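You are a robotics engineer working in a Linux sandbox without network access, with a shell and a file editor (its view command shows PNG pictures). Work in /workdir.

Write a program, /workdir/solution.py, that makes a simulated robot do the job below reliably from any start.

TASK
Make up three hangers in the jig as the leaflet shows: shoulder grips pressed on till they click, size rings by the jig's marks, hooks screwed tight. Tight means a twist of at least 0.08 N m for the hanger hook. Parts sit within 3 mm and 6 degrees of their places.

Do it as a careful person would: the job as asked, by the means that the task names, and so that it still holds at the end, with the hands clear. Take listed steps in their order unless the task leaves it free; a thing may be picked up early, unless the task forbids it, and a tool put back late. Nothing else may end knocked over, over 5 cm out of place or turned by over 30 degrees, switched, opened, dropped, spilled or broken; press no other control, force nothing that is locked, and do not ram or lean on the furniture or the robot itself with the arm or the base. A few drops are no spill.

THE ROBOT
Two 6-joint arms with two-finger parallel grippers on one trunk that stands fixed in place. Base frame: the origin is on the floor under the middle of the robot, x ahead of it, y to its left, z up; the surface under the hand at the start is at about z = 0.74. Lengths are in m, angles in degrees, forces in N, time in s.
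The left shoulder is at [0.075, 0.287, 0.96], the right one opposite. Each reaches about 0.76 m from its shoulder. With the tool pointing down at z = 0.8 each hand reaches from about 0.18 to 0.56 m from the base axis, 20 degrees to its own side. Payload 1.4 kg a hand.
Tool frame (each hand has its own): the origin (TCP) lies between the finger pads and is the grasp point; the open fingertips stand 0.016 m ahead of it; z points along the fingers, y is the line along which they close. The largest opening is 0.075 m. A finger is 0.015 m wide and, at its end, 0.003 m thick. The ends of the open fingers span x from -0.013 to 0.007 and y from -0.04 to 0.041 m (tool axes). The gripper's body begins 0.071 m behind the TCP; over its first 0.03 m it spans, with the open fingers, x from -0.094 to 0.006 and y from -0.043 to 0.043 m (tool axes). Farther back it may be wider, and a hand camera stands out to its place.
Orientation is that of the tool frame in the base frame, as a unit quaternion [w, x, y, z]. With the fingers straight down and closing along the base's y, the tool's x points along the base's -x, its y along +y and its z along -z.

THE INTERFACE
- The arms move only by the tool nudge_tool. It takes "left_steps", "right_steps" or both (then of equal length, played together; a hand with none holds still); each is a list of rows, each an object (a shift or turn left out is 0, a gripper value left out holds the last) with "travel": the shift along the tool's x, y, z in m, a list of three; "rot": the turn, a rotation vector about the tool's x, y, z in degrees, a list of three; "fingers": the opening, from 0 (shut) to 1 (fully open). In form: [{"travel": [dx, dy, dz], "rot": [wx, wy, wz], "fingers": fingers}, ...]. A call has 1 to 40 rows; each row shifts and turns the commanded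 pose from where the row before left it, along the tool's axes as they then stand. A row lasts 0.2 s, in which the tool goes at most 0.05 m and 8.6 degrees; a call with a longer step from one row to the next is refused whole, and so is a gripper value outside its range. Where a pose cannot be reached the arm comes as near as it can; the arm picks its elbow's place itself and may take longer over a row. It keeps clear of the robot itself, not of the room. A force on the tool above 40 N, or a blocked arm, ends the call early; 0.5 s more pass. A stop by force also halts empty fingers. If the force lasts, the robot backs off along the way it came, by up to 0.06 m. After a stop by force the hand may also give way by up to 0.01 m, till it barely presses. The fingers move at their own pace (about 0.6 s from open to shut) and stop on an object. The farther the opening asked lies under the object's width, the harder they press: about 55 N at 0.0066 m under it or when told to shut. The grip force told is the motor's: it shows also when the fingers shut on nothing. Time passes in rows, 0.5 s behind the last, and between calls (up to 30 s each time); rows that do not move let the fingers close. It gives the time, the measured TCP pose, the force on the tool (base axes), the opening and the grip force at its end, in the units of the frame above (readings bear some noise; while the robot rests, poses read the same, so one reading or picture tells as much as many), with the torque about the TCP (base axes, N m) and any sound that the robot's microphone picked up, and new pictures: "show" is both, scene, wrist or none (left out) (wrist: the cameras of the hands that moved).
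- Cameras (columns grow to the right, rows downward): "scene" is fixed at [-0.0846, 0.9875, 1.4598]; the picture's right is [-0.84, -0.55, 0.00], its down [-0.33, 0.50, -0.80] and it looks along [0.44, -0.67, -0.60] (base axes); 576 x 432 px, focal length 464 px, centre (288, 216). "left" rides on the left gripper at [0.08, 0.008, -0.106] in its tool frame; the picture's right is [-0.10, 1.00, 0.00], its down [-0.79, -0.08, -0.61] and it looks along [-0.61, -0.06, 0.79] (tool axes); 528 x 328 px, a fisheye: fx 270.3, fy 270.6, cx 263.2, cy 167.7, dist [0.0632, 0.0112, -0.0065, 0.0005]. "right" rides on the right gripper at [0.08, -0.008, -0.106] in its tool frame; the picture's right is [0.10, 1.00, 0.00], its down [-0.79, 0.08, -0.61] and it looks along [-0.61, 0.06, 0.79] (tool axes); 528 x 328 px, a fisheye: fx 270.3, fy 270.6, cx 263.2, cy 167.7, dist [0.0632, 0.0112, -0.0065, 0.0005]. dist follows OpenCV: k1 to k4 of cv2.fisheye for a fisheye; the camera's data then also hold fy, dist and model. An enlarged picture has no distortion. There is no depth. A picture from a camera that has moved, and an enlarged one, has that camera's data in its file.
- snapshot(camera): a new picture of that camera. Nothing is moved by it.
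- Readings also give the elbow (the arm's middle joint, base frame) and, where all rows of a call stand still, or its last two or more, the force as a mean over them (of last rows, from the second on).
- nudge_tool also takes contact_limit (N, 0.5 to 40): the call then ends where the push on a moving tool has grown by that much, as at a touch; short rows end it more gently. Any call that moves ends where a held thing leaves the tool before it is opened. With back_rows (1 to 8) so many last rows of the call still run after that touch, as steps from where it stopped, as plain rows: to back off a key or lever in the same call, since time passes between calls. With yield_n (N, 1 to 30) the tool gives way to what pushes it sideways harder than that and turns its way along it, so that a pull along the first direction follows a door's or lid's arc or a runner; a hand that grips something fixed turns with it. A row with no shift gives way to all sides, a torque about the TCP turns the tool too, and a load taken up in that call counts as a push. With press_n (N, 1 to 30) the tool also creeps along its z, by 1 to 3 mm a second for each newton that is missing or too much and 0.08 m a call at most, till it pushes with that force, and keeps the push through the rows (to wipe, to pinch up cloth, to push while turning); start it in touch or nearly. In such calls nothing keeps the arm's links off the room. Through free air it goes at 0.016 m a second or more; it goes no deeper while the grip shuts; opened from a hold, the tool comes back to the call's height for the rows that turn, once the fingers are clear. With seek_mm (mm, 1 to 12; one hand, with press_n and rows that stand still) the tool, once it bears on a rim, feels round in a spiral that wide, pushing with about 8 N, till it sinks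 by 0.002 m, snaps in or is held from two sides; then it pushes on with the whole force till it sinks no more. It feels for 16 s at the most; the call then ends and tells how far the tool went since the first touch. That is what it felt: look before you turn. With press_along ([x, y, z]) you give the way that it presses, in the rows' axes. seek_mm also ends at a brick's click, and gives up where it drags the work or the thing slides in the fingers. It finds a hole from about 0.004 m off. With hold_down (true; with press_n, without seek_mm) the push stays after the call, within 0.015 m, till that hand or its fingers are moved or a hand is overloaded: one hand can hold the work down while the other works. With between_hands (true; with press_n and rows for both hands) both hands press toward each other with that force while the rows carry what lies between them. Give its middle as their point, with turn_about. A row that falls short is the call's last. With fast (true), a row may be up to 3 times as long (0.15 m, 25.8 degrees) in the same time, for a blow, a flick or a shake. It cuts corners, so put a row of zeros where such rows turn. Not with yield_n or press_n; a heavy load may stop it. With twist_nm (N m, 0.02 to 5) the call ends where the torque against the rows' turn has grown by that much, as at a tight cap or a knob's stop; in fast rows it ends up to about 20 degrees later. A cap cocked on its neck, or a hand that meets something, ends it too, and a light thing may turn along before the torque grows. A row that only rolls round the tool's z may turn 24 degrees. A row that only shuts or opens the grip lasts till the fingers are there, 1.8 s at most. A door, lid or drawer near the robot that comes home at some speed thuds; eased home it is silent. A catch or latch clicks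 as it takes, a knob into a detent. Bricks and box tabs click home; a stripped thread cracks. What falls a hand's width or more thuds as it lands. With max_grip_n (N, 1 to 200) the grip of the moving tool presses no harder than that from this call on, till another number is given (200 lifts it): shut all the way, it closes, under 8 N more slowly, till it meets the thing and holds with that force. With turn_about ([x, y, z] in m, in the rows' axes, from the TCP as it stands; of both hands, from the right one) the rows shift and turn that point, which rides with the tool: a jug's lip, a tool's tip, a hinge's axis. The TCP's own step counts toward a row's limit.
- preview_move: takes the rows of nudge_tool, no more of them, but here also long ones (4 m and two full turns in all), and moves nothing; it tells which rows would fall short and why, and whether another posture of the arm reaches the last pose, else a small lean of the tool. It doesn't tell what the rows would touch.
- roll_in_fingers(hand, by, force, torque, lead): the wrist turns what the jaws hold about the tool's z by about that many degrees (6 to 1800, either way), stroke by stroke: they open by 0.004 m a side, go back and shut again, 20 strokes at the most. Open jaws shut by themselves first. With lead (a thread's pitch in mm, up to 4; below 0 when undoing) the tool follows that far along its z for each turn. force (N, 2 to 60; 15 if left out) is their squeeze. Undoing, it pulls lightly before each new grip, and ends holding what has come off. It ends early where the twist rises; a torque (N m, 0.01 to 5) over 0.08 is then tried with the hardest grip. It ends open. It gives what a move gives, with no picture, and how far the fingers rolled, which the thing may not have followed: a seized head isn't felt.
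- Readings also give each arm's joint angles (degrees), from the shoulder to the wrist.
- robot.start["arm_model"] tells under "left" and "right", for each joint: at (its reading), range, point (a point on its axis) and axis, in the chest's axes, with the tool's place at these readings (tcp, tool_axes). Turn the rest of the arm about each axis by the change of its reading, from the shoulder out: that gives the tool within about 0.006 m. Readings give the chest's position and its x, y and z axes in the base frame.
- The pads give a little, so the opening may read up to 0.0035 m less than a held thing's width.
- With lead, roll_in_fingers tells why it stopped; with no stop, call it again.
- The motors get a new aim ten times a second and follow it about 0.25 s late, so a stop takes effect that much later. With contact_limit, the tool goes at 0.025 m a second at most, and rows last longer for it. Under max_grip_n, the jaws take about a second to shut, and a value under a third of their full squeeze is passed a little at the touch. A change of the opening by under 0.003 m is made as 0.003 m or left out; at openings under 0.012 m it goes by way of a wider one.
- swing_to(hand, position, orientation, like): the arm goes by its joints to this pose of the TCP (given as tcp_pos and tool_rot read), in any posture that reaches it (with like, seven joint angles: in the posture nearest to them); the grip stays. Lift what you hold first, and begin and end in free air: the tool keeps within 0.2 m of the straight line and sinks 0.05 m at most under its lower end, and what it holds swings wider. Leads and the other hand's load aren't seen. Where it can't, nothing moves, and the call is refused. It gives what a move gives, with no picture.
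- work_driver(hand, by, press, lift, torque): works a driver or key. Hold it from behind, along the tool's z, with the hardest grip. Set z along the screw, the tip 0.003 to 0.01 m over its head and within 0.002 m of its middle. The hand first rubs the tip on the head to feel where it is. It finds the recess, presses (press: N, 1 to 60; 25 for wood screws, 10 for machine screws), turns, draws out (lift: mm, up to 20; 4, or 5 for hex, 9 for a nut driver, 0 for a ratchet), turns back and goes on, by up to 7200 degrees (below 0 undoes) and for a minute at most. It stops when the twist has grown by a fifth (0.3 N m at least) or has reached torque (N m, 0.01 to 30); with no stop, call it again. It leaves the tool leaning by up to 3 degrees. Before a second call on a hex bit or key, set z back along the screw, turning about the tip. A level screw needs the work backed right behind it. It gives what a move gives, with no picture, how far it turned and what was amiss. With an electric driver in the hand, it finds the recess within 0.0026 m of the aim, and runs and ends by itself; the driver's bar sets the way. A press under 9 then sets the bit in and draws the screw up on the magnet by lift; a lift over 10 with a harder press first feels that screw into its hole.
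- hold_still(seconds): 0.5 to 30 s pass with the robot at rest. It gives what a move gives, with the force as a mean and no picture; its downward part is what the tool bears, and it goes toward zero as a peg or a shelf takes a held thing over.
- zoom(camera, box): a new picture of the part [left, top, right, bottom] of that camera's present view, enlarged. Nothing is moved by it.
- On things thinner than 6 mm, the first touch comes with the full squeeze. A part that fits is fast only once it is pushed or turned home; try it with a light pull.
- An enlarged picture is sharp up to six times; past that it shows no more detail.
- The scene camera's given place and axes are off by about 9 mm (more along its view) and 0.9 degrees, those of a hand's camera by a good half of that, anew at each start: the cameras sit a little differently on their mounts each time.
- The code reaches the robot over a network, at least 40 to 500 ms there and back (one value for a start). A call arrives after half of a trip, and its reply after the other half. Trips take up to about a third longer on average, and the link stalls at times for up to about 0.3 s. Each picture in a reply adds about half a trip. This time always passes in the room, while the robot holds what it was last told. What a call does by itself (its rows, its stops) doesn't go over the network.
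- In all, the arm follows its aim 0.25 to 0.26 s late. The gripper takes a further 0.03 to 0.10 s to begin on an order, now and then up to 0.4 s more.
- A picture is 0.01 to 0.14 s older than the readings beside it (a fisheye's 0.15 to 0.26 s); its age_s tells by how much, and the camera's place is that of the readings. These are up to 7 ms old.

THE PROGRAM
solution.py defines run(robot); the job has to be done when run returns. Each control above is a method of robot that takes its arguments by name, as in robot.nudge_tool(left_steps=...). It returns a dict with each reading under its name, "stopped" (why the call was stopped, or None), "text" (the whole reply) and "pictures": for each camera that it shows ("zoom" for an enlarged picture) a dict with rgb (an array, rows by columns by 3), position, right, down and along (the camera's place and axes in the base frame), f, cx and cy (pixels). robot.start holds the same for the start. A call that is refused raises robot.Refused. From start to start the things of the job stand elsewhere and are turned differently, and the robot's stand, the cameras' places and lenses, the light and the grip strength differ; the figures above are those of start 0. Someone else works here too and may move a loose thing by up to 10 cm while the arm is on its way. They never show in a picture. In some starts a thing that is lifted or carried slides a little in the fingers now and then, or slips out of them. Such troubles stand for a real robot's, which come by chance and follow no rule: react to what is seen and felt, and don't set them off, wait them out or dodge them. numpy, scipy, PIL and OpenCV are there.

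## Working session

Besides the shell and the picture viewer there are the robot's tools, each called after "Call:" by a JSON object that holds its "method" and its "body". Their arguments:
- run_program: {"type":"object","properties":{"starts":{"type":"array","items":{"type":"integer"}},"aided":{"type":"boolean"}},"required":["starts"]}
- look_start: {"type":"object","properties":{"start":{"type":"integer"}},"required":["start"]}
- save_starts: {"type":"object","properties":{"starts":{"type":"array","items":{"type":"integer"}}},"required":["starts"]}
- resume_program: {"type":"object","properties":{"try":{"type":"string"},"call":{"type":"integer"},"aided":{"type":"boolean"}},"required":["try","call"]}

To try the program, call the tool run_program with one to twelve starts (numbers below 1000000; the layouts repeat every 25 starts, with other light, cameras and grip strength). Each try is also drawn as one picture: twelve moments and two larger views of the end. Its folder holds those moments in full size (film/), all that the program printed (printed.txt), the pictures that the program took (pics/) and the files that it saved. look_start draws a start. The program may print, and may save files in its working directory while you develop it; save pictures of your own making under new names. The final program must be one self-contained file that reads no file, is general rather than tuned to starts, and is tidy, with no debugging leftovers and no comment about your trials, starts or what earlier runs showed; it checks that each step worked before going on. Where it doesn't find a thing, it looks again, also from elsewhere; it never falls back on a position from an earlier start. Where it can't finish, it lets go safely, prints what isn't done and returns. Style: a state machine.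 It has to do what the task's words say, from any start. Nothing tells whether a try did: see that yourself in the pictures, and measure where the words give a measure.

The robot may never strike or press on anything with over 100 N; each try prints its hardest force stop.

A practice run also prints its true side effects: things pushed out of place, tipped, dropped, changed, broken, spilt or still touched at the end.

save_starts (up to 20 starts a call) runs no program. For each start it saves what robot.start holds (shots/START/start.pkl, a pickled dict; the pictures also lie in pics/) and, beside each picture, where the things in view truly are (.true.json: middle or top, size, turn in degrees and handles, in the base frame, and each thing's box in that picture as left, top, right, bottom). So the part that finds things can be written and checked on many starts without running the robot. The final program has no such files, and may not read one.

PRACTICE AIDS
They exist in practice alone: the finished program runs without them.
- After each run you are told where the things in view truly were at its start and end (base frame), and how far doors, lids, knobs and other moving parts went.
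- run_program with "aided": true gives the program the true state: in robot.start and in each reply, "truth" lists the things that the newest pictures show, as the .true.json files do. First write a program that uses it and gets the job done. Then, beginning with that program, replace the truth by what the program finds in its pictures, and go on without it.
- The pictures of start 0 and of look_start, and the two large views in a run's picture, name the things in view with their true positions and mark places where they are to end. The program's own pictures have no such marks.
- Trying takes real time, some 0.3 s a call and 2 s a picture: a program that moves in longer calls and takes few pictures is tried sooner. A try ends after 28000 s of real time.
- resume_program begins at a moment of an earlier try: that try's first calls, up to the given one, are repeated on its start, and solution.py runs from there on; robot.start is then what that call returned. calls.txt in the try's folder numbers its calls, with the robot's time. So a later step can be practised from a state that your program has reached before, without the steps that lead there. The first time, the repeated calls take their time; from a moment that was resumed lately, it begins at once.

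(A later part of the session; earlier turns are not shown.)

```bash
cd /workdir && cat src/i_handling.py
```

```text
# ---------------------------------------------------------------- taking and putting

def take(cell, arm, thing, grasp):
    """Comes down on a thing by sight, grips it and lifts it."""
    cell.park(cell.other(arm))
    arm.fingers(grasp.width + FINGER_ROOM)
    cell.travel(arm, arm.joints(backed(thing.pose @ grasp.pose, HOVER + 0.02 * (thing.kind == 'hook'))))
    for doubt, height in ((6, 14 * MM), (2, 5 * MM), (1, 0.0)):
        if not sight(cell, arm, thing, doubt, doubt, focus(thing, thing.pose @ grasp.pose)):
            raise Trouble(f'the {thing.kind} is not where it was', thing)
        arm.glide(backed(thing.pose @ grasp.pose, height))
        arm.relax()
    arm.settle(thing.pose @ grasp.pose, np.ones(6))
    off_centre = step_between(thing.pose @ grasp.pose, arm.tool)
    arm.fingers(0)
    arm.rest()
    NOTE('gripped', arm, thing, off_centre)
    if abs(arm.gap - grasp.width + 1.3 * MM) > min(3 * MM, grasp.width / 3):
        raise Trouble(f'the fingers did not get the {thing.kind}', thing)
    arm.load, arm.held_gap = thing, arm.gap
    arm.hold = inverse(grasp.pose @ from_step(off_centre * [1, 0, 1, 0, 1, 0]))
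    arm.glide(raised(arm.tool, HOVER))
    arm.relax()
    sight_load(cell, arm)


def let_go(arm, room=FINGER_ROOM):
    """Opens the fingers and draws them clear."""
    arm.load = None
    arm.fingers(arm.gap + room)
    arm.glide(backed(arm.tool, HOVER), 0.25)
    arm.relax()


def hover_over(cell, arm, pose):
    """Brings the load to a centimetre over a pose, with looks at jig and load; tells whether the load was seen."""
    cell.park(cell.other(arm))
    for height in (28 * MM, 11 * MM):
        cell.travel(arm, arm.joints(raised(pose @ inverse(arm.hold), height)))
        register(cell, arm)
        seen = sight_load(cell, arm)
    return seen


def put_down(cell, arm, spot):
    """Sets the load on the table."""
    thing = arm.load
    hover_over(cell, arm, spot.pose)
    tool, point = spot.pose @ inverse(arm.hold), carry(arm.hold, thing.shape.middle)
    arm.line_up(tool, np.array([2, 2, 1, 0.7, 0.7, 2]), point)
    arm.lower(point, carry(tool, point)[2] - 3 * MM)
    landed, thing.pose = thing.pose, shift(z=TABLE) @ thing.stance
    thing.slide_to(landed)
    let_go(arm)
    if not sight(cell, arm, thing, 3, 3, focus(thing, tool)):
        raise Trouble(f'the {thing.kind} did not stay where it was put', thing)


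def eyes_on(cell, arm, point):
    """This arm, and the other one too if it can bring its camera to see a point from the side."""
    helper, own_ray = cell.other(arm), point - (arm.tool @ arm.camera)[:3, 3]
    if not cell.move_to_side_view(helper, point + np.array([[0, 0, 2], [0, 0, 8]]) * MM, own_ray):
        return [arm]
    register(cell, helper)
    return [arm, helper]


def height_over(thing, pose):
    """How high (mm) a thing stands over a pose; endless if it is beside it."""
    offset = carry(inverse(pose), thing.pose[:3, 3])
    return offset[2] / MM if np.linalg.norm(offset[:2]) < 3.5 * MM else np.inf


def seen_height(cell, arm, thing, spot):
    """How high (mm) the camera, from where it is, shows a part over its spot; endless if it is not seen there."""
    pose = thing.pose
    try:
        turn = rz(heading(spot.pose[:3, :3].T @ pose[:3, 0]))
        home = sight_at_spot(cell, [arm], thing, spot, turn, (0.7, 0.7, 2, 1, 1, 5))
        NOTE('depth', thing, home)
        return height_over(thing, home)
    except Unseen:
        return np.inf
    finally:
        thing.pose = pose


def aim_load(cell, eyes, spot, height, tolerance):
    """Lines the load up by sight, so that lowering brings it to this height over its spot. Gives the spot as seen."""
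    arm = eyes[0]
    for attempt in range(4):
        home = sight_at_spot(cell, eyes, arm.load, spot)
        goal, point = raised(home, height) @ inverse(arm.hold), arm.hold[:3, 3]
        NOTE('miss', arm, goal, point)
        if attempt == 3 or (attempt and (abs(arm.landing_miss(goal, point)) < 1.5 * tolerance).all()):
            return home
        arm.line_up(goal, tolerance, point)


def lower_in(cell, eyes, spot):
    """Lowers the load into its spot and tells whether it went in; if not, it is lifted out again."""
    arm, (stages, release, _, _) = eyes[0], FITTINGS[eyes[0].load.kind]
    for touch, tolerance, depth in stages:
        home = aim_load(cell, eyes, spot, touch * MM, np.array(tolerance))
        arm.lower(arm.hold[:3, 3], home[2, 3] + depth * MM)
    for next_height in (depth - 2, stages[0][0] + 10):
        with contextlib.suppress(Unseen):
            home = sight_at_spot(cell, eyes, arm.load, spot)
        NOTE('depth', arm.load, home)
        if height_over(arm.load, home) < (touch + release) / 2:
            return True
        arm.lower(arm.hold[:3, 3], home[2, 3] + next_height * MM)
    return False


def set_on(cell, arm, spot):
    """Sets the load on the thing that takes it, watched from two sides, and lets go."""
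    thing = arm.load
    stages, _, rest, room = FITTINGS[thing.kind]
    entry = raised(spot.pose, stages[0][0] * MM)
    if not hover_over(cell, arm, entry):
        raise Trouble(f'the {thing.kind} does not sit well in the fingers')
    eyes = eyes_on(cell, arm, entry[:3, 3] + [0, 0, 0.03 * (thing.kind == 'bar')])
    if not any(lower_in(cell, eyes, spot) for _ in range(3)):
        raise Trouble(f'the {thing.kind} does not go on')
    offset = rz(heading(spot.pose[:3, :3].T @ thing.pose[:3, 0])) @ shift(z=rest * MM)
    let_go(arm, room * MM)
    home = sight_at_spot(cell, eyes, thing, spot, offset, (1, 1, 3, 2, 2, 2))
    NOTE('depth', thing, home)
    if height_over(thing, home) > rest + 4.5:
        raise Trouble(f'the {thing.kind} did not stay in its spot')


# ---------------------------------------------------------------- pressing a grip on

CLICK_FORCE, MOST_FORCE, MOST_DEFLECTION = 16, 22, 7.3


def pressing_pose(top, azimuth, tilt, lean):
    """The tool pose, its lowest fingertip point and the force per newton downward that press on a grip's top."""
    tool, outward = aimed(azimuth, tilt), rz(azimuth)[:3, 0]
    tip = FINGER_TIP[carry(tool, FINGER_TIP)[:, 2].argmin()]
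    return shift(*(top - outward * lean * 6 * MM - carry(tool, tip))) @ tool, tip, outward * lean - [0, 0, 1]


def plan_pressing(cell, grip, top):
    """The arm, and the arguments of `pressing_pose`, with which the soft joints give least."""
    choices, costs = [], []
    for arm, turn, tilt, lean in itertools.product(cell.arms, range(-60, 61, 20), range(-10, 61, 10), (0, 0.15, 0.3, 0.45)):
        way = heading(top - arm_base(arm.hand)) + turn, tilt, lean
        tool, tip, force = pressing_pose(top, *way)
        cost = tool_costs(arm, tool) + (lean / 0.5) ** 2 + (tilt / 60) ** 2 + 0.3 * arm.parked
        if np.isfinite(cost):
            choices.append((arm, way, tool))
            costs.append(cost + (abs(arm.deflection(arm.joints(tool), force * CLICK_FORCE, tip)).max() / 7) ** 4)
    for arm, way, tool in [choices[k] for k in cheapest(np.array(costs) * cell.random.uniform(1, 1.1, len(costs)), 100)]:
        if hand_is_free(cell, arm, tool, 0.0, grip):
            return arm, way
    raise Trouble('no arm can press on the grip')


def press(cell, grip, spot):
    """Presses on a grip that stands in its notch with the shut fingertips, harder and harder. Gives the arm used."""
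    top, standing = np.array([0, 0, GRIP_HEIGHT]), shift(z=FITTINGS['grip'].rest * MM)
    arm, way = plan_pressing(cell, grip, carry(spot.pose @ standing, top))
    cell.park(cell.other(arm))
    arm.fingers(0)
    cell.travel(arm, arm.joints(raised(pressing_pose(carry(spot.pose @ standing, top), *way)[0], 25 * MM)))
    register(cell, arm)
    home = sight_at_spot(cell, [arm], grip, spot, standing, (1, 1, 2, 2, 2, 2))
    tool, tip, force = pressing_pose(carry(grip.pose, top), *way)
    arm.glide(raised(tool, 11 * MM))
    arm.line_up(tool, np.array([0.7, 1, 1, 3, 3, 3]), tip)
    arm.heard = ''
    arm.lower(tip, carry(tool, tip)[2] - 4 * MM)
    with contextlib.suppress(Trouble):
        for newtons in range(4, MOST_FORCE + 1, 3):
            push = arm.deflection(arm.q, force * newtons, tip)
            if arm.heard or abs(push).max() > MOST_DEFLECTION:
                break
            arm.drive([arm.q + push], 0.5, dwell=2)
            NOTE('press', arm, newtons, push, carry(inverse(home) @ arm.tool, tip))
        for _ in range(3):
            if not arm.heard:
                arm.lean_on(force * MOST_FORCE, tip, 1.6)
                NOTE('press', arm, 0, push, carry(inverse(home) @ arm.tool, tip))
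    if arm.synced:
        arm.relax()
    else:
        arm.sync(1.5)
    arm.glide(raised(arm.tool, HOVER))
    arm.relax()
    return arm


def press_home(cell, grip, spot):
    """Presses a grip till it clicks; one that stays silent through three presses must be seen to be home already."""
    for _ in range(3):
        arm = press(cell, grip, spot)
        if arm.heard:
            return
    if seen_height(cell, arm, grip, spot) > 0.7:
        raise Trouble('the grip did not click home')


# ---------------------------------------------------------------- screwing a hook on

STROKE, SHORTEST_STROKE, MOST_STROKES = 180, 35, 16


def screwing_pose(apex, ahead, turn):
    """The tool pose with this way of the fingers that pinches the top of a loop which has this heading."""
    closing, pose = unit(np.cross(ahead, rz(turn)[:3, 0])), shift(*apex)
    pose[:3, :3] = np.c_[np.cross(closing, ahead), closing, ahead]
    return pose @ shift(*-PAD)


def plan_screwing(cell, hook, apex):
    """The arm, the most upright way of its fingers, and the heading at which its strokes end."""
    choices, costs = [], []
    for arm, turn, tilt, end in itertools.product(cell.arms, range(-40, 41, 20), range(0, 66, 5), (62, 72, 82)):
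        azimuth = heading(apex - arm_base(arm.hand)) + turn
        ahead, turns = aimed(azimuth, tilt)[:3, 2], azimuth + end + np.linspace(0, STROKE + SHORTEST_STROKE, 9)
        tools = np.array([screwing_pose(apex, ahead, turn) for turn in turns])
        choices.append((arm, ahead, turns[0], tools))
        costs.append(strain(arm.model.rough_joints(tools)).max() + (tilt / 35) ** 2)
    for arm, ahead, end, tools in [choices[k] for k in cheapest(np.array(costs), 60)]:
        if all(hand_is_free(cell, arm, tool, 24 * MM, hook) for tool in tools):
            return arm, ahead, end
    raise Trouble('no arm can turn the hook')


def screw_tight(cell, hook, spot):
    """Turns a hook that stands on its stud by half turns, till it pries the pinching fingers apart or stays behind."""
    axis = shift(*spot.pose[:3, 3])
    spot, top = spot._replace(pose=axis), np.array([0, 0, LOOP_HEIGHT + LOOP_RADIUS])
    offset = shift(z=np.clip(hook.pose[2, 3] - axis[2, 3], 0, 4 * MM)) @ rz(heading(hook.pose[:3, 0]))
    arm, ahead, end = plan_screwing(cell, hook, carry(axis @ offset, top))
    back = ahead * (0.025 + LOOP_RADIUS * (1 + ahead[2]))

    def arc(point, first, last):
        return [arm.joints(screwing_pose(point, ahead, turn)) for turn in np.linspace(first, last, 2 + int(abs(last - first) / 10))]

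    cell.park(cell.other(arm))
    arm.fingers(24 * MM)
    at, pried, pinched = end + STROKE / 2, False, False
    cell.travel(arm, arm.joints(screwing_pose(carry(axis @ offset, top) - back, ahead, at)))
    for _ in range(MOST_STROKES):
        register(cell, arm)
        home = sight_at_spot(cell, [arm], hook, spot, offset, (0.7, 0.7, 1.5, 1, 1, 15))
        NOTE('depth', hook, home)
        height, turn = height_over(hook, home), heading(hook.pose[:3, 0])
        if height > 8:
            raise Trouble('the hook is off its stud')
        if height < 2.2 and (pried or pinched and wrap(turn - end, STROKE) > SHORTEST_STROKE - 5):
            return
        offset = shift(z=np.clip(height, 0, 4) * MM) @ rz(turn)
        apex, start = carry(axis @ offset, top) - [0, 0, MM], end + SHORTEST_STROKE + (turn - end - SHORTEST_STROKE) % STROKE
        arm.move(arc(apex - back, at, start))
        arm.glide(screwing_pose(apex, ahead, start))
        arm.settle(screwing_pose(apex, ahead, start), np.array([1, 1, 1.5, 2, 2, 2]), PAD, 5)
        arm.fingers(0, 14 / -ahead[2])
        arm.rest()
        for first, at in itertools.pairwise(np.linspace(start, end, 2 + int((start - end) / 24))):
            arm.move(arc(apex, first, at)[1:], 0.8, slack=9)
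            NOTE('turned', arm, at - end)
            pried, pinched = arm.gap > 8 * MM, arm.gap > 2.5 * MM
            if pried:
                break
        arm.relax()
        offset = offset @ rz(at - start + 15 * pried)
        arm.fingers(24 * MM)
        arm.glide(screwing_pose(apex - back, ahead, at))
        arm.move(arc(apex - back, at, end + STROKE / 2))
        arm.relax()
        at = end + STROKE / 2
    raise Trouble('the hook does not get tight')
```

```bash
cd /workdir && cat src/j_job.py src/z_run.py
```

```text
# ---------------------------------------------------------------- the job

State = enum.Enum('State', 'WAKE LOCATE SURVEY READ_MARKS CHOOSE PICK DELIVER FASTEN INSPECT RECOVER GIVE_UP FINISH DONE')
# Per kind, in the leaflet's order: the height of its place over the bar's feet, its turns, and its places along a bar.
SEATS = {'bar': (0.0, (0, 180), [0.0]),
         'grip': (GRIP_SEAT, (0, 180), [NOTCH_MIDDLE, -NOTCH_MIDDLE]),
         'ring': (BAR_HEIGHT, range(0, 360, 20), [0.0]),
         'hook': (STUD_HEIGHT - THREAD_DEPTH, range(0, 360, 15), [0.0])}
JIG_LOOKOUTS = [(0.49, 0.2), (0.42, 0.25), (0.6, 0.15), (0.52, -0.1), (0.52, 0.45)]
OVERVIEWS = [(-0.05, -0.38), (-0.14, -0.12), (-0.05, 0.38), (-0.15, 0.1), (0.08, -0.3), (-0.15, -0.5), (-0.15, 0.3),
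             (0.08, 0.5), (0.08, -0.52), (0.08, 0.28), (-0.15, 0.55), (0.1, 0.0)]
MOST_SETBACKS, MOST_INSPECTIONS = 12, 2


class Place:
    """Where one part of a hanger is to end, and how far that has got."""

    def __init__(self, kind, slot, along):
        self.kind, self.slot, self.along, self.thing, self.done = kind, slot, along, None, False

    def __str__(self):
        side = f'{"left" if self.along > 0 else "right"} ' if self.along else ''
        return f'the {side}{self.kind} of the {("near", "middle", "far")[self.slot]} hanger'


class Job:
    """The state machine: each state is a method that does its work and returns the next state."""

    def __init__(self, robot):
        self.cell, self.marks, self.tied = Cell(robot), None, []
        self.places = [Place(kind, slot, along) for kind in SEATS for slot in (2, 1, 0) for along in SEATS[kind][2]]
        self.transfer, self.failed, self.last_seen = None, [], []
        self.setbacks, self.inspections = 0, 0

    def work(self, state):
        while state is not State.DONE:
            NOTE('state', self, state)
            try:
                state = getattr(self, state.name.lower())()
            except (Trouble, self.cell.robot.Refused) as trouble:
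                state = self.after_trouble(state, trouble)

    def after_trouble(self, state, trouble):
        print(f'{state.name}: {trouble}')
        self.setbacks += 2 if state is State.FASTEN else 1
        self.failed += [self.transfer] * (state in (State.PICK, State.DELIVER))
        self.forget(getattr(trouble, 'lost', None))
        if state in (State.GIVE_UP, State.FINISH):
            return State.FINISH if state is State.GIVE_UP else State.DONE
        return State.RECOVER if self.setbacks < MOST_SETBACKS else State.GIVE_UP

    def forget(self, lost):
        """Drops a thing from what is known; a hook missing from the holder puts all of the holder in doubt."""
        if lost is None:
            return
        gone = [lost]
        for holder in self.cell.of_kind('holder'):
            hooks = [part_at(self.cell, 'hook', foot) for foot in peg_feet(holder)]
            gone += [holder, *hooks] * (lost in hooks)
        self.cell.things = [thing for thing in self.cell.things if thing not in gone]
        self.last_seen = [lost.middle[:2]]
        for place in self.places:
            if place.thing is lost:
                place.thing, place.done = None, False

    @property
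    def place(self):
        """The place that is being worked on."""
        return next((place for place in self.places if not place.done), None)

    def spots(self, place):
        height, turns, _ = SEATS[place.kind]
        pose = self.cell.jig.pose @ shift(SLOTS[place.slot], place.along, REST_HEIGHT + height)
        bar = next(other.thing for other in self.places if other.slot == place.slot)
        return [Spot(pose @ rz(turn), self.cell.jig if place.kind == 'bar' else bar, 0.0) for turn in turns]

    def spot_taken(self, place):
        return min(self.spots(place), key=lambda spot: angle_between(spot.pose[:3, 0], place.thing.pose[:3, 0]))

    def colour(self, place):
        return self.marks[place.slot] if place.kind == 'ring' else KINDS[place.kind].colours[0]

    def missing(self):
        return [kind for kind in ('holder', *SEATS) if lacks(self.cell, kind)]

    def wake(self):
        """Finds each camera's place on its hand, and takes the arms out of the way."""
        for arm in self.cell.arms:
            arm.sync()
            found = arm.find_camera(arm.lens)
            arm.move([PARKED])
            arm.relax()
            if not (found or arm.find_camera(arm.look())):
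                print(f'the {arm.hand} camera does not show its fingers well')
        return State.CHOOSE

    def locate(self):
        """Finds the jig with each arm's camera."""
        cell = self.cell
        for arm in [arm for arm in cell.arms if arm not in self.tied]:
            points = ([cell.jig.middle[:2]] if cell.jig else []) + JIG_LOOKOUTS
            if not any(cell.move_to_vantage(arm, np.r_[point, TABLE], 0.44, 30) and look_for_jig(cell, arm)
                       for point in points):
                raise Trouble(f'the {arm.hand} camera does not find the jig')
            self.tied.append(arm)
        return State.CHOOSE

    def sweep(self, kinds):
        """Looks over the table from one place after another, till all things of these kinds are known."""
        cell = self.cell
        for point in self.last_seen + [cell.jig.middle[:2] + offset for offset in OVERVIEWS]:
            if not set(kinds) & set(self.missing()):
                break
            point = np.r_[point + cell.random.normal(0, 0.01 * self.setbacks, 2), TABLE]
            arm = next((arm for arm in cell.by_nearness(point) if cell.move_to_vantage(arm, point, 0.34, 15)), None)
            if arm:
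                register(cell, arm)
                look_for_parts(cell, arm, kinds, bool(self.last_seen))

    def views_of(self, kind, point, steep, turns):
        """While a kind is missing, brings one camera after another to see a point, and yields its arm."""
        for turn, arm in itertools.product(turns, self.cell.by_nearness(point)):
            if kind in self.missing() and self.cell.move_to_vantage(arm, point, 0.26, steep, turn):
                yield arm

    def survey(self):
        """Looks for what is missing: on the table, on the holder, and in the place that is being worked on."""
        cell, place = self.cell, self.place
        self.sweep(['holder', 'bar', 'ring', 'grip'])
        for holder in cell.of_kind('holder'):
            for arm in self.views_of('hook', holder.middle + [0, 0, 0.04], 50, (0, 45, -45)):
                sight(cell, arm, holder, 3, 3)
                for foot in sorted(peg_feet(holder), key=lambda foot: np.linalg.norm(foot[:3, 3] - arm.tool[:3, 3])):
                    look_at_spot(cell, arm, Thing('hook', foot))
        if self.last_seen and place:
            pose = raised(self.spots(place)[0].pose, FITTINGS[place.kind].rest * MM)
            guess = Thing(place.kind, pose, self.colour(place))
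            for arm in self.views_of(place.kind, guess.middle, 40, (0, 40)):
                register(cell, arm)
                look_at_spot(cell, arm, guess)
        self.sweep(['hook'])
        if self.missing():
            raise Trouble(f'not all are found: {", ".join(self.missing())}')
        return State.CHOOSE

    def read_marks(self):
        """Reads which colour the jig marks for each slot; the close looks also tie both arms to the jig."""
        cell, patches = self.cell, collections.defaultdict(list)
        for arm, look in itertools.product(cell.arms, ((0.3, 55, 25), (0.27, 20, -25), (0.25, 65, -15))):
            if cell.move_to_vantage(arm, cell.jig.middle, *look) and register(cell, arm):
                for colour, places in mark_patches(arm.look(cell.jig.middle, 0.13), cell.screens(), cell.jig).items():
                    patches[colour] += places.tolist()
        NOTE('marks', patches)
        across = {colour: np.median(places) for colour, places in patches.items() if len(places) > 100}
        if len(across) < len(SLOTS) or np.diff(sorted(across.values())).min() < 0.04:
            raise Trouble('the marks of the jig are not clear')
        self.marks = sorted(across, key=across.get)
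        return State.CHOOSE

    def choose(self):
        """Decides what comes next, by what is known and what is done."""
        cell, place = self.cell, self.place
        if len(self.tied) < len(cell.arms):
            return State.LOCATE
        if any(arm.load for arm in cell.arms):
            return State.DELIVER
        if self.missing():
            return State.SURVEY
        if self.marks is None:
            return State.READ_MARKS
        if place is None:
            return State.INSPECT
        place.thing = place.thing or part_at(cell, place.kind, self.spots(place)[0].pose)
        if place.thing:
            return State.FASTEN
        loose = [thing for thing in cell.of_kind(place.kind)
                 if thing.colour == self.colour(place) and all(other.thing is not thing for other in self.places)]
        self.transfer = next_transfer(cell, loose, self.spots(place), self.failed)
        return State.PICK

    def pick(self):
        take(self.cell, self.transfer.arm, self.transfer.thing, self.transfer.grasp)
        return State.DELIVER

    def deliver(self):
        """Brings the load to its place, or to where it waits for another grasp."""
        cell, (thing, arm, _, stop, final) = self.cell, self.transfer
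        hopeless = sum(old is self.transfer for old in self.failed) >= 2
        spot = None if hopeless else spot_for_load(cell, arm, self.spots(self.place) if final else [stop])
        if spot and final:
            set_on(cell, arm, spot)
            self.place.thing = thing
            return State.FASTEN
        self.lay_down(arm, spot)
        self.failed, self.setbacks = [old for old in self.failed if old.thing is not thing], self.setbacks + 1
        return State.CHOOSE if self.setbacks < MOST_SETBACKS else State.GIVE_UP

    def lay_down(self, arm, spot=None, searches=(waiting_spots, spots_as_held)):
        for search in searches:
            spot = spot or spot_for_load(self.cell, arm, search(self.cell, arm.load))
        if spot is None:
            raise Trouble(f'there is no spot for the {arm.load.kind}')
        (set_on if spot.anchor else put_down)(self.cell, arm, spot)

    def fasten(self):
        """Presses a grip home or screws a hook tight; bars and rings are done once they sit."""
        place, spot = self.place, self.spot_taken(self.place)
        if place.kind == 'hook':
            screw_tight(self.cell, place.thing, spot)
        else:
            if place.kind == 'grip':
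                press_home(self.cell, place.thing, spot)
            place.thing.pose = spot.pose
        place.done, self.setbacks = True, 0
        return State.CHOOSE

    def inspect(self):
        """Looks the hangers over from several sides; a part that is not seen in its place is taken up again."""
        cell, unseen, middle = self.cell, self.places, self.cell.jig.middle + [0, 0, 0.06]
        for arm, look in itertools.product(cell.by_nearness(middle), ((0.3, 35, 0), (0.3, 40, 45), (0.3, 40, -45))):
            if unseen and cell.move_to_vantage(arm, middle, *look) and register(cell, arm):
                unseen = [place for place in unseen if seen_height(cell, arm, place.thing, self.spot_taken(place)) > 2.5]
        self.inspections += 1
        for place in unseen:
            print(f'INSPECT: {place} is not seen in its place')
            place.done = False
            self.forget(place.thing if place.kind in ('bar', 'ring') else None)
        return State.CHOOSE if unseen and self.inspections < MOST_INSPECTIONS else State.FINISH

    def recover(self):
        """Gets the hands out of touch, whatever they were doing."""
        for arm in self.cell.arms:
            arm.rest()
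            if not arm.synced:
                arm.sync()
            if not arm.parked:
                if not arm.load:
                    arm.fingers(arm.gap + 10 * MM)
                arm.move([lifted(arm, arm.q, HOVER)], 0.3)
                arm.relax()
        return State.CHOOSE

    def give_up(self):
        """Lets go safely of what the hands hold."""
        self.recover()
        for arm in self.cell.arms:
            if arm.load:
                self.lay_down(arm, searches=[spots_as_held])
        return State.FINISH

    def finish(self):
        """Tells what is not done, and takes the hands away."""
        undone = [str(place) for place in self.places if not place.done]
        print('Not done: ' + ', '.join(undone) if undone else 'All three hangers are made up.')
        for arm in self.cell.arms:
            self.cell.park(arm)
        return State.DONE


def run(robot):
    Job(robot).work(State.WAKE)
```

```bash
cd /workdir && cat src/e_arm.py
```

```text
# ---------------------------------------------------------------- driving an arm

FRICTION, LOAD_FRICTION = np.array([0.22, 0.38, 0.75, 0.55, 0.63, 0.6]), np.array([0, 0.085, 0, 0.2, 0, 0])
NUDGE_SCATTER = np.array([0.06, 0.08, 0.1, 0.06, 0.05, 0.05])
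STIFFNESS = np.array([80, 80, 80, 10, 10, 10]) * DEG
FULL_GAP = 0.075
SHOULDER = np.eye(6)[1]
PARKED = np.array([-35, -25, 95, 60, 90, 0.0])


class Trouble(Exception):
    """A step did not go as planned; `lost` is a thing whose place is no longer known."""

    def __init__(self, text, lost=None):
        super().__init__(text)
        self.lost = lost


class Unseen(Trouble):
    """The cameras do not show a thing where it should be."""


def best_nudge(slope, miss):
    """The joint changes that best undo a miss, given that each joint that moves lands a little off."""
    choices = []
    for used in itertools.product((0.0, 1.0), repeat=6):
        part = slope * used
        change = np.linalg.solve(part.T @ part + 0.05 * np.eye(6), part.T @ miss)
        choices.append((((miss - part @ change) ** 2).sum() + ((part * NUDGE_SCATTER) ** 2).sum(), change))
    return min(choices[1:], key=lambda choice: choice[0])[1]


class Arm:
    """One arm: its readings, its calibration, and moves planned in joint space."""

    def __init__(self, robot, hand):
        self.robot, self.hand = robot, hand
        self.model, self.camera = Calibration(hand), camera_mount(hand)
        self.q, self.trend = np.delete(robot.start[hand + '_joint angles'], 2), np.zeros(6)
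        self.aim, self.synced, self.stickiness = self.q, False, np.zeros((2, 6))
        self.lens, self.tone = View(robot.start['pictures'][hand]), np.zeros(3)
        self.load, self.hold, self.held_gap, self.heard = None, None, 0.0, ''
        self.read(robot.start)

    def read(self, reply):
        """Takes in a reply; the joint and pose readings together are finer than either."""
        q = np.delete(reply[self.hand + '_joint angles'], 2)
        miss = reply[self.hand + '_tcp_pos'] - forward(q, self.hand)[:3, 3]
        slope = jacobian(q, self.hand)[:3]
        q = q + slope.T @ np.linalg.solve(slope @ slope.T + np.eye(3) * (2.5 * MM) ** 2, miss)
        change = q - self.q
        self.trend = np.clip(self.trend + change / 0.15, -1, 1)
        self.model.fade(abs(change).max())
        self.q, self.gap = q, reply[self.hand + '_finger_gap']
        self.heard += str(reply.get('heard') or '')
        if reply.get('stopped'):
            self.aim, self.synced = self.q, False
        if self.load is not None:
            self.load.pose = self.tool @ self.hold
            if self.gap < self.held_gap / 2:
                lost, self.load = self.load, None
                raise Trouble(f'the {lost.kind} slipped out of the fingers', lost)

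    @property
    def tool(self):
        return self.model.tool(self.q, self.trend)

    @property
    def parked(self):
        return abs(self.q - PARKED).max() < 5

    def joints(self, pose):
        return self.model.joints(pose, self.trend)

    def friction(self, q):
        """How far each joint trails its command in this posture."""
        return FRICTION + LOAD_FRICTION * abs(gravity_torques(q, self.hand))

    def rest(self):
        self.read(self.robot.hold_still(seconds=0.5))

    def sync(self, lift=0.0):
        """Makes the commanded pose known again by naming it outright, with the shoulder lifted by some degrees."""
        pose = forward(self.q - SHOULDER * lift, self.hand)
        x, y, z, w = Rotation.from_matrix(pose[:3, :3]).as_quat()
        with contextlib.suppress(self.robot.Refused):
            self.read(self.robot.swing_to(hand=self.hand, position=pose[:3, 3].tolist(), orientation=[w, x, y, z],
                                          like=np.insert(self.q, 2, 0).tolist()))
            self.aim, self.synced = joints_for(pose, self.hand), True

    def _call(self, rows, **options):
        reply = self.robot.nudge_tool(**{self.hand + '_steps': rows}, **options)
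        NOTE('call', self, reply)
        self.read(reply)
        if reply['stopped']:
            raise Trouble(f'the {self.hand} arm was stopped: {reply["stopped"]}')

    def drive(self, aims, pace=1.0, dwell=0):
        """Commands these joint angles in turn. Pace 1 is full speed; `dwell` adds rows at rest."""
        if not np.isfinite(aims).all():
            raise Trouble(f'the {self.hand} arm cannot reach that far')
        rows, pose = [], forward(self.aim, self.hand)
        for aim in aims:
            speeds = np.array([jacobian(q, self.hand) @ (aim - self.aim) for q in np.linspace(self.aim, aim, 7)])
            size = max((np.linalg.norm(speeds.reshape(-1, 2, 3), axis=2) / [0.04, 7 * DEG]).max(),
                       abs(aim - self.aim).max() / 6)
            for q in np.linspace(self.aim, aim, int(size / pace) + 2)[1:]:
                last, pose = pose, forward(q, self.hand)
                step = step_between(last, pose)
                rows.append({'travel': step[:3].tolist(), 'rot': (step[3:] / DEG).tolist()})
            self.aim = np.array(aim, float)
        rows += [{}] * dwell
        for first in range(0, len(rows), 40):
            self._call(rows[first:first + 40])

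    def move(self, path, pace=1.0, slack=5.0):
        """Takes the joints along a path, each aimed ahead by what friction will hold it back."""
        aims = [q + self.friction(q) * np.clip((q - last) / 0.15, -1, 1) for last, q in zip([self.q, *path], path)]
        self.drive(aims, pace)
        if abs(self.q - path[-1]).max() > slack:
            self.aim, self.synced = self.q, False
            raise Trouble(f'the {self.hand} arm did not arrive')

    def glide(self, goal, pace=0.4):
        """Takes the tool to a pose in a straight line."""
        start = self.tool
        step = step_between(start, goal)
        count = int(max(np.linalg.norm(step[:3]) / (8 * MM), np.linalg.norm(step[3:]) / (4 * DEG))) + 1
        self.move([self.joints(start @ from_step(step * (k + 1) / count)) for k in range(count)], pace)

    def relax(self):
        """Commands the present posture, so that no joint creeps on."""
        self.drive([self.q])

    def nudge(self, change):
        """Pushes joints just past their friction and lets go again; learns how hard to push."""
        start, way, joints = self.q, np.sign(change), np.arange(6)
        side, friction = (way > 0).astype(int), self.friction(start)
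        self.drive([start + change + way * (friction + self.stickiness[side, joints])] * 3 + [start + change])
        NOTE('nudge', self, start, change)
        short = np.clip(way * (start + change - self.q), -0.4, 0.4)
        stuck = abs(self.q - start) < 0.4 * abs(change)
        self.stickiness[side, joints] += 0.3 * short + 0.06 * stuck
        self.stickiness = np.clip(self.stickiness, -friction, 1.0)

    def _miss(self, q, goal, point):
        """The shift of a point that rides with the tool, and the turn, from a posture to a goal; in the room's axes."""
        tool = self.model.tool(q, self.trend)
        return np.r_[carry(goal, point) - carry(tool, point), tool[:3, :3] @ step_between(tool, goal)[3:]]

    def _slope(self, q, point):
        return jacobian(q, self.hand, carry(forward(q, self.hand), point))

    def settle(self, goal, tolerance, point=np.zeros(3), tries=8):
        """Nudges single joints till the tool has the goal pose, within a tolerance (mm, degrees) at the point."""
        scale = MM_DEG * tolerance
        for _ in range(tries):
            miss = self._miss(self.q, goal, point) / scale
            if abs(miss).max() <= 1:
                break
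            self.nudge(best_nudge(self._slope(self.q, point) / scale[:, None], miss))

    def landing(self, point, height):
        """The readings at which the shoulder alone brings a point that rides with the tool to this height."""
        q = self.q
        for _ in range(3):
            q = q + SHOULDER * (height - carry(self.model.tool(q, self.trend), point)[2]) / self._slope(q, point)[2, 1]
        return q

    def landing_miss(self, goal, point):
        return self._miss(self.landing(point, carry(goal, point)[2]), goal, point) / MM_DEG

    def line_up(self, goal, tolerance, point, tries=14):
        """Hovers a centimetre over the goal pose, so that the shoulder alone would lower the tool onto it."""
        floor = carry(goal, point)[2]
        for attempt in range(tries):
            miss, q = self.landing_miss(goal, point) / tolerance, self.landing(point, floor)
            slope, change = self._slope(q, point), np.zeros(6)
            if abs(miss).max() > 1:
                level = slope - np.outer(slope[:, 1], slope[2] / slope[2, 1])
                change = best_nudge(level / (MM_DEG * tolerance)[:, None], miss) * (1 - SHOULDER)
            height = carry(self.tool, point)[2] + slope[2] @ change - floor
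            if not 5 * MM < height < 16 * MM:
                change = change + SHOULDER * (10.5 * MM - height) / slope[2, 1]
            if not change.any():
                break
            self.nudge(change)
        NOTE('lined', attempt, self.landing_miss(goal, point))

    def lower(self, point, height):
        """Brings a point that rides with the tool to this height by the shoulder alone."""
        q = self.landing(point, height)
        self.drive([q + SHOULDER * self.friction(q) * np.sign(q - self.q)], 0.06, dwell=2)
        self.relax()

    def deflection(self, q, force, point):
        """How far beyond a posture the command must lie for a blocked point of the tool to push with a force."""
        spring = self._slope(q, point)[:3].T @ force / DEG / STIFFNESS
        return spring + np.clip(spring, -self.friction(q), self.friction(q))

    def lean_on(self, force, point, seconds):
        """Has the robot itself press with a force, by creeping the way that the soft joints give under it."""
        slope = self._slope(self.q, point)[:3]
        way = unit(slope @ (slope.T @ force / STIFFNESS))
        self._call([{}] * round(seconds / 0.2), press_n=float(force @ way), hold_down=True,
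                   press_along=(way @ self.tool[:3, :3]).tolist())
        self.aim, self.synced = self.q, False

    def fingers(self, gap, force=200):
        self._call([{'fingers': float(np.clip(gap / FULL_GAP, 0, 1))}], max_grip_n=force)

    def _picture(self, point, radius):
        if point is None:
            return self.robot.snapshot(camera=self.hand)['pictures'][self.hand]
        local = carry(inverse(self.tool @ self.camera), point)
        half = np.clip(self.lens.focal[0] * np.arctan2(radius, np.linalg.norm(local)), 40, 163)
        middle = np.clip(self.lens.pixels(local), half, np.array(self.lens.rgb.shape[1::-1]) - half)
        box = np.r_[middle - half, middle + half].round().astype(int).tolist()
        return self.robot.zoom(camera=self.hand, box=box)['pictures']['zoom']

    def look(self, point=None, radius=0.0):
        """A picture from the hand's camera at rest: whole, or enlarged about a ball in the room."""
        for _ in range(3):
            view = View(self._picture(point, radius), self.tone)
            crept = step_between(view.pose, forward(self.q, self.hand) @ camera_mount(self.hand))[3:]
            if np.linalg.norm(crept) < 0.22 * DEG:
                break
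            NOTE('crept', np.linalg.norm(crept) / DEG)
            self.rest()
        view.pose = self.tool @ self.camera
        return view

    def find_camera(self, view):
        """Finds the camera's true place on the hand from where it sees the fingers."""
        view.pose, outline = camera_mount(self.hand), finger_outline(self.gap)
        fits = []
        for depth in (-10 * MM, 0, 10 * MM):
            guess = shift(*view.pose[:3, 2] * depth)
            for middle, offset in best_shifts(view, outline, guess, (), 45, 2):
                start = shift(*(view.rays(middle + offset) - view.rays(middle)) * (0.13 + depth)) @ guess
                fits.append(Fit(outline, [view], np.eye(4), [8 * MM] * 3 + [0.5 * DEG] * 3, (), (6, 4, 2), start))
        best = max(fits, key=lambda fit: fit.support)
        if best.support > 0.7:
            self.camera = inverse(best.pose) @ view.pose
        return best.support > 0.7

    def screen(self):
        """The hand as something that hides part of its own picture."""
        return hand_shape(round(self.gap / MM), False), self.tool

    def body(self):
        """The arm and its hand as placed shapes; none while it is parked out of the way."""
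        if self.parked:
            return []
        links = self.model.links(self.q)
        return [(hand_shape(round(self.gap / MM)), links[-1])] + [(shape, links[k]) for k, shape in LIMBS.items()]
```

```bash
cd /workdir && cat src/g_cell.py
```

```text
# ---------------------------------------------------------------- the work place, and ways through it

LEAFLET = box_shape(205, 380, -250, 250, 0, 275)
TRUNK = Shape([block(-200, 150, -480, 480, 780, 915), block(-20, 130, -380, 380, 915, 1010)])
WAY_MARGIN, TRUNK_MARGIN = 22 * MM, 8 * MM


def lifted(arm, q, height):
    """A posture above this one, drawn in toward the shoulder if the arm is too short for it."""
    tool = arm.model.tool(q)
    inward = unit(np.r_[(arm_base(arm.hand) - tool[:3, 3])[:2], 0])
    for back in (0, 0.03, 0.06):
        above = arm.model.rough_joints(shift(*inward * back) @ raised(tool, height))
        if np.isfinite(strain(above)):
            return above
    return q - SHOULDER * height / 0.009


class Cell:
    """Both arms, all that is known of the things around them, and free ways among these."""

    def __init__(self, robot):
        self.robot, self.arms = robot, [Arm(robot, hand) for hand in SIDE]
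        self.jig, self.things, self.random = None, [], np.random.default_rng(0)

    def of_kind(self, kind):
        return [thing for thing in self.things if thing.kind == kind]

    def other(self, arm):
        return self.arms[self.arms[0] is arm]

    def by_nearness(self, point):
        return sorted(self.arms, key=lambda arm: np.linalg.norm(point - arm_base(arm.hand)))

    def placed(self, ignore=()):
        return [(thing.shape, thing.pose) for thing in [self.jig, *self.things] if thing and thing not in ignore]

    def obstacles(self, ignore=()):
        return self.placed(ignore) + ([(LEAFLET, self.jig.pose)] if self.jig else [])

    def screens(self, ignore=()):
        """What may hide a thing from a camera."""
        return [arm.screen() for arm in self.arms] + self.placed(ignore)

    def clearance(self, arm, q, gap, ignore=(), alone=False, most=0.03):
        """How far the arm stays from everything in a posture; `alone` leaves out load, table and other arm."""
        links = arm.model.links(q)
        moving = [(hand_shape(round(gap / MM)), links[-1])]
        obstacles = self.obstacles((*ignore, arm.load)) + [(TRUNK, arm.model.base_error())]
        least = most
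        if not alone:
            moving += [(arm.load.shape, links[-1] @ arm.hold)] if arm.load else []
            obstacles += self.other(arm).body()
            least = min(carry(pose, shape.points)[:, 2].min() - TABLE for shape, pose in moving)
        least = min([least] + [separation(*part, *obstacle, most) for part in moving for obstacle in obstacles])
        least = min(least, separation(moving[0][0], forward(q, arm.hand), TRUNK, shift(TRUNK_MARGIN), most))
        joints = [link[:3, 3] for link in links[2:5]]
        forearm = np.vstack([np.linspace(a, b, 6) for a, b in zip(joints, joints[1:])])
        for shape, pose in obstacles + moving[1:]:
            least = min(least, shape.distance(carry(inverse(pose), forearm), most + 0.04) - 0.04)
        upper_arm = np.linspace(links[1][:3, 3], links[2][:3, 3], 8)
        for shape, pose in moving:
            least = min(least, shape.distance(carry(inverse(pose), upper_arm), most + 0.035) - 0.035)
        return least

    def _leg_is_free(self, arm, a, b, room_a, room_b):
        """Whether the straight way between two postures keeps its distance, or gains it from a tight end."""
        count = int(abs(b - a).max() / 2.5) + 2
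        for k in sorted(range(1, count), key=lambda k: -(k & -k)):
            need = min(WAY_MARGIN, room_a + (k - 1) * 2 * MM, room_b + (count - k - 1) * 2 * MM) - 1.5 * MM
            if self.clearance(arm, a + (b - a) * k / count, arm.gap) < need:
                return False
        return True

    def _way(self, arm, goal, samples):
        """The shortest free way through postures that lie above and about the straight one, or None."""
        random = self.random
        nodes = [arm.q, goal] + [lifted(arm, q, height) for q in (arm.q, goal) for height in (0.025, 0.05, 0.1, 0.16)]
        for _ in range(samples):
            blend = arm.q + (goal - arm.q) * np.clip(random.uniform(-0.2, 1.2) + random.normal(0, 0.2, 6), 0, 1)
            nodes.append(lifted(arm, blend, random.uniform(0, 0.22)) + random.normal(0, samples / 20, 6))
        nodes = np.clip(nodes, JOINT_LOW + 2, JOINT_HIGH - 2)
        nodes[:2] = arm.q, goal
        rooms = np.array([self.clearance(arm, q, arm.gap) for q in nodes])
        usable = rooms > np.where(np.arange(len(nodes)) < 10, min(rooms[:2]) - MM, WAY_MARGIN)
        lengths = np.linalg.norm((nodes[:, None] - nodes) * [1, 1.5, 1, 0.5, 0.5, 0.4], axis=2) + 3
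        lengths, free = np.where(np.outer(usable, usable), lengths, np.inf), set()
        for _ in range(3 * samples + 30):
            before, route = dijkstra(lengths, indices=1, return_predecessors=True)[1], [0]
            if before[0] < 0:
                break
            while route[-1] != 1:
                route.append(before[route[-1]])
            for leg in zip(route, route[1:]):
                if leg not in free and not self._leg_is_free(arm, *nodes[[*leg]], *rooms[[*leg]]):
                    lengths[leg] = lengths[leg[::-1]] = np.inf
                    break
                free.add(leg)
            else:
                return list(nodes[route[1:]])
        return None

    def travel(self, arm, goal):
        """Takes the arm to these joint readings by a free way."""
        if not np.isfinite(goal).all():
            raise Trouble(f'the {arm.hand} arm cannot reach that far')
        if not arm.synced:
            arm.sync()
        path = self._way(arm, goal, 0) or self._way(arm, goal, 60) or self._way(arm, goal, 250)
        if not path:
            raise Trouble(f'no free way for the {arm.hand} arm')
        arm.move(path, 0.6 if arm.load else 1.0)
        arm.sync()

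    def park(self, arm):
        if not arm.parked:
            self.travel(arm, PARKED)

    def move_to_vantage(self, arm, point, distance, steep=25, turn=0):
        """Takes the camera to where it sees a point about `steep` degrees off the vertical; tells whether it can."""
        self.park(self.other(arm))
        radial, poses, costs = heading(point - arm_base(arm.hand)), [], []
        for azimuth, slant, far in itertools.product(range(-60, 61, 15), range(-10, 71, 10), (0.85, 1, 1.2, 1.5, 2)):
            camera = aimed(radial + azimuth, slant - 23) @ arm.camera
            camera[:3, 3] = point - aimed(radial + azimuth, slant)[:3, 2] * distance * far
            poses.append(camera @ inverse(arm.camera))
            costs.append(((azimuth - turn) / 45) ** 2 + ((slant - steep) / 25) ** 2 + 8 * np.log(far) ** 2)
        joints = arm.model.rough_joints(np.array(poses))
        for k in cheapest(np.array(costs) + strain(joints), 40):
            if self.clearance(arm, joints[k], arm.gap) > 0.025:
                self.travel(arm, joints[k])
                return True
        return False

    def move_to_side_view(self, arm, points, across):
        """Takes the camera to where it sees these points at an angle to a level direction; tells whether it can."""
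        middle, poses, costs = points.mean(0), [], []
        for azimuth, dip, far, aside, under in itertools.product(range(0, 360, 12), (12, 22, 32, 45),
                                                                 (0.2, 0.26, 0.33, 0.42), (-25, 0, 25), (0, 25)):
            camera = aimed(azimuth + aside, 90 - dip - 23 - under) @ arm.camera
            camera[:3, 3] = middle - aimed(azimuth, 90 - dip)[:3, 2] * far
            poses.append(camera @ inverse(arm.camera))
            slant = angle_between(aimed(azimuth, 90 - dip)[:3, 2], across)
            costs.append(far / (np.sin(slant * DEG) ** 2 + 0.01) / 0.1 + dip / 30 + abs(aside) / 80 + under / 80)
        joints, other = arm.model.rough_joints(np.array(poses)), self.other(arm)
        screens = self.placed([other.load]) + other.body()
        for k in cheapest(np.array(costs) + strain(joints), 400):
            eye = (poses[k] @ arm.camera)[:3, 3]
            if (not any(shape.hides(carry(inverse(pose), eye), carry(inverse(pose), points), 0).any()
                        for shape, pose in screens) and self.clearance(arm, joints[k], arm.gap, most=0.06) > 0.05):
                self.travel(arm, joints[k])
                return True
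        return False


# ---------------------------------------------------------------- looking at known things

JIG_CORNERS = np.array([0.3, -0.5]), np.array([0.8, 0.6])
WORK_CORNERS = np.array([-0.27, -0.68]), np.array([0.21, 0.68])
# The play of what a part is set on, and of a part in the fingers (along the tool's axes).
PLAY = {'jig': np.zeros((6, 6)), 'holder': spread([1.5, 1.5, 0.4, 0.3, 0.3, 1]),
        'bar': spread([0.5, 0.7, 0.3, 0.1, 1.2, 0.3], shift(z=30 * MM))}
HOLD_PLAY = {'bar': [1.5, 0.5, 1.5, 1, 3, 1], 'grip': [1.5, 0.5, 1.5, 1, 3, 1],
             'ring': [1.5, 0.5, 1.5, 1, 3, 1], 'hook': [1.5, 0.7, 1.5, 2, 3, 2]}


def focus(thing, tool):
    """Where to look at a thing that a tool pose grasps: a bar is too long to be seen whole."""
    return tool[:3, 3] if thing.kind == 'bar' else thing.middle


def find(cell, arm, thing, doubt, point=None, radius=None, view=None, starts=(), rounds=5):
    """Fits a thing, near where it is taken to be, to a close look at it."""
    view = view or arm.look(thing.middle if point is None else point, radius or KINDS[thing.kind].radius)
    doubt = doubt + (0 if thing is arm.load else arm.model.doubt(arm.q, arm.trend, thing.pose))
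    fit = search_fit(thing, [view], thing.pose, doubt, cell.screens([thing]), starts, rounds)
    NOTE('fit', arm, thing, [view], fit)
    return fit


def register(cell, arm, starts=()):
    """Corrects the arm's calibration by a look at the jig; tells whether the jig was seen."""
    fit = find(cell, arm, cell.jig, PLAY['jig'], starts=starts, rounds=12)
    if fit.good:
        arm.model.learn(arm.q, arm.trend, cell.jig.pose, fit, PLAY['jig'])
    return fit.good


def sight(cell, arm, thing, slide, turn, point=None):
    """Finds a resting thing anew, and corrects the arm's calibration by it; tells whether it was seen."""
    doubt = thing.doubt(slide, turn)
    fit = find(cell, arm, thing, doubt, point)
    if fit.good:
        seen = inverse(arm.tool) @ fit.pose
        arm.model.learn(arm.q, arm.trend, thing.pose, fit, doubt)
        thing.slide_to(arm.tool @ seen)
    return fit.good


def sight_load(cell, arm):
    """Finds how the load sits in the fingers; tells whether it could."""
    thing = arm.load
    view = arm.look(focus(thing, arm.tool), KINDS[thing.kind].radius)
    for looseness in (1, 4):
        thing.pose = arm.tool @ arm.hold
        doubt = spread(np.multiply(HOLD_PLAY[thing.kind], looseness), inverse(arm.hold))
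        fit = find(cell, arm, thing, doubt, view=view)
        if fit.good and fit.surprise < 30:
            thing.pose, arm.hold = fit.pose, inverse(arm.tool) @ fit.pose
            return True
    return False


def sight_at_spot(cell, eyes, thing, spot, offset=None, doubt=(2, 2, 2, 2, 2, 2)):
    """Finds a thing together with what it goes on, from each of these arms' cameras. Gives the spot's pose as seen.

    The thing is the first arm's load, or else expected at an offset from the spot.
    Each further picture is shifted so that it shows the spot where the first one does.
    """
    anchor, views, seen = spot.anchor, [], None
    height, radius = {'bar': (0.04, 0.2), 'hook': (0.03, 0.07)}.get(thing.kind, (0.012, 0.05))
    point = carry(spot.pose, [0, 0, height])
    thing.pose = thing.pose if offset is None else spot.pose @ offset
    for eye in eyes:
        view = eye.look(point, radius)
        fit = find(cell, eye, anchor, PLAY[anchor.kind], view=view)
        if fit.good:
            moved = fit.pose @ inverse(anchor.pose)
            seen = moved if seen is None else seen
            view.pose = shift(*(carry(seen, spot.pose[:3, 3]) - carry(moved, spot.pose[:3, 3]))) @ view.pose
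            views.append(view)
    if not views:
        raise Unseen(f'the {anchor.kind} is not to be seen')
    thing.pose = thing.pose if offset is None else seen @ thing.pose
    screens = cell.screens([thing, anchor]) + [(anchor.shape, seen @ anchor.pose)]
    fit = search_fit(thing, views, thing.pose, spread(doubt), screens)
    NOTE('fit', eyes[0], thing, views, fit)
    if not fit.good:
        raise Unseen(f'the {thing.kind} is not to be seen at its spot', None if offset is None else thing)
    thing.pose = fit.pose
    if offset is None:
        eyes[0].hold = inverse(eyes[0].tool) @ fit.pose
    return seen @ spot.pose


# ---------------------------------------------------------------- looking for things

def look_for_jig(cell, arm):
    """Looks for the jig in the camera's whole view and ties the arm's calibration to it; tells whether it could."""
    view, screens = arm.look(), cell.screens([cell.jig])
    arm.tone = view.tone = table_tone(view, screens)
    for guess in resting_guesses(view, screens, 'jig', *JIG_CORNERS, 2):
        close = arm.look(guess.middle, 0.23)
        fit = search_fit(guess, [close], guess.pose, spread([25, 20, 20, 4, 4, 5]), screens, rounds=30)
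        NOTE('fit', arm, guess, [close], fit)
        if fit.good:
            cell.jig = cell.jig or Thing('jig', shift(*fit.pose[:2, 3], TABLE) @ rz(heading(fit.pose[:3, 0])))
            return register(cell, arm, [fit.pose])
    return False


def stands_alone(cell, thing):
    """Whether no known thing is where this one would be."""
    return all(shape.distance(carry(inverse(pose), [thing.middle]), 5 * MM) >= 5 * MM for shape, pose in cell.obstacles())


def confirmed(cell, arm, guess, poses, slide, turn):
    """The guess at whichever of these poses a close look bears out best, or None."""
    view, pairs = arm.look(guess.middle, 1.2 * guess.shape.radius + 0.02), []
    for pose in poses:
        thing = Thing(guess.kind, pose, guess.colour)
        pairs.append((find(cell, arm, thing, thing.doubt(slide, turn), view=view, rounds=1 if poses[1:] else 4), thing))
        if pairs[-1][0].support > 0.85 or max(fit.share for fit, _ in pairs) < 0.1:
            break
    fit, thing = max(pairs, key=lambda pair: pair[0].score)
    thing.slide_to(fit.pose)
    return thing if fit.good and fit.support > 0.68 and fit.share > 0.25 else None


def poses_to_try(guess, tumbled):
    """The poses that a thing may have that looks like this guess from afar."""
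    stances = KINDS[guess.kind].stances
    place, turns = guess.pose @ inverse(stances[0]), sorted(range(-180, 180, 15), key=abs)
    if guess.kind == 'hook':
        return [place @ rz(turn) @ stance for turn in turns[:3] for stance in HOOK_LYING]
    poses = [guess.pose @ rz(turn) for turn in (turns[:12] if guess.kind == 'grip' else [0])]
    if tumbled and guess.kind in ('grip', 'ring'):
        poses += [place @ rz(turn) @ stance for turn in turns for stance in stances[1:4]]
    return poses


def lacks(cell, kind, colour=None):
    """Whether fewer such things are known than the job has."""
    known = [thing for thing in cell.of_kind(kind) if colour in (None, thing.colour)]
    return len(known) < (1 if kind == 'ring' and colour else {'holder': 1, 'grip': 6}.get(kind, 3))


def look_for_parts(cell, arm, kinds, tumbled):
    """Adds what the camera's whole view shows of the things of these kinds that are still missing from the table."""
    view, corners = arm.look(), [corner + cell.jig.pose[:2, 3] for corner in WORK_CORNERS]
    for kind in kinds:
        screens = cell.screens() + [(LEAFLET, cell.jig.pose)]
        for guess in resting_guesses(view, screens, kind, *corners, 8) if lacks(cell, kind) else []:
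            if lacks(cell, kind, guess.colour) and stands_alone(cell, guess):
                thing = confirmed(cell, arm, guess, poses_to_try(guess, tumbled), 5, 15 if kind == 'grip' else 8)
                if thing and stands_alone(cell, thing):
                    cell.things.append(thing)


def look_at_spot(cell, arm, guess):
    """Adds a part, unless it is known, if the camera shows it where it is guessed; a hook may have any turn."""
    if lacks(cell, guess.kind, guess.colour) and not part_at(cell, guess.kind, guess.pose):
        poses = [guess.pose @ rz(turn) for turn in (range(0, 360, 45) if guess.kind == 'hook' else [0])]
        thing = confirmed(cell, arm, guess, poses, 2, 15 if guess.kind == 'hook' else 2)
        cell.things += [thing] if thing else []


def part_at(cell, kind, pose):
    """The part of this kind that is at the place of a pose, or None."""
    return next((part for part in cell.of_kind(kind) if np.linalg.norm(part.pose[:3, 3] - pose[:3, 3]) < 0.01), None)


def peg_feet(holder):
    return [holder.pose @ shift(peg, 0, HOLDER_HEIGHT) for peg in PEGS]
```

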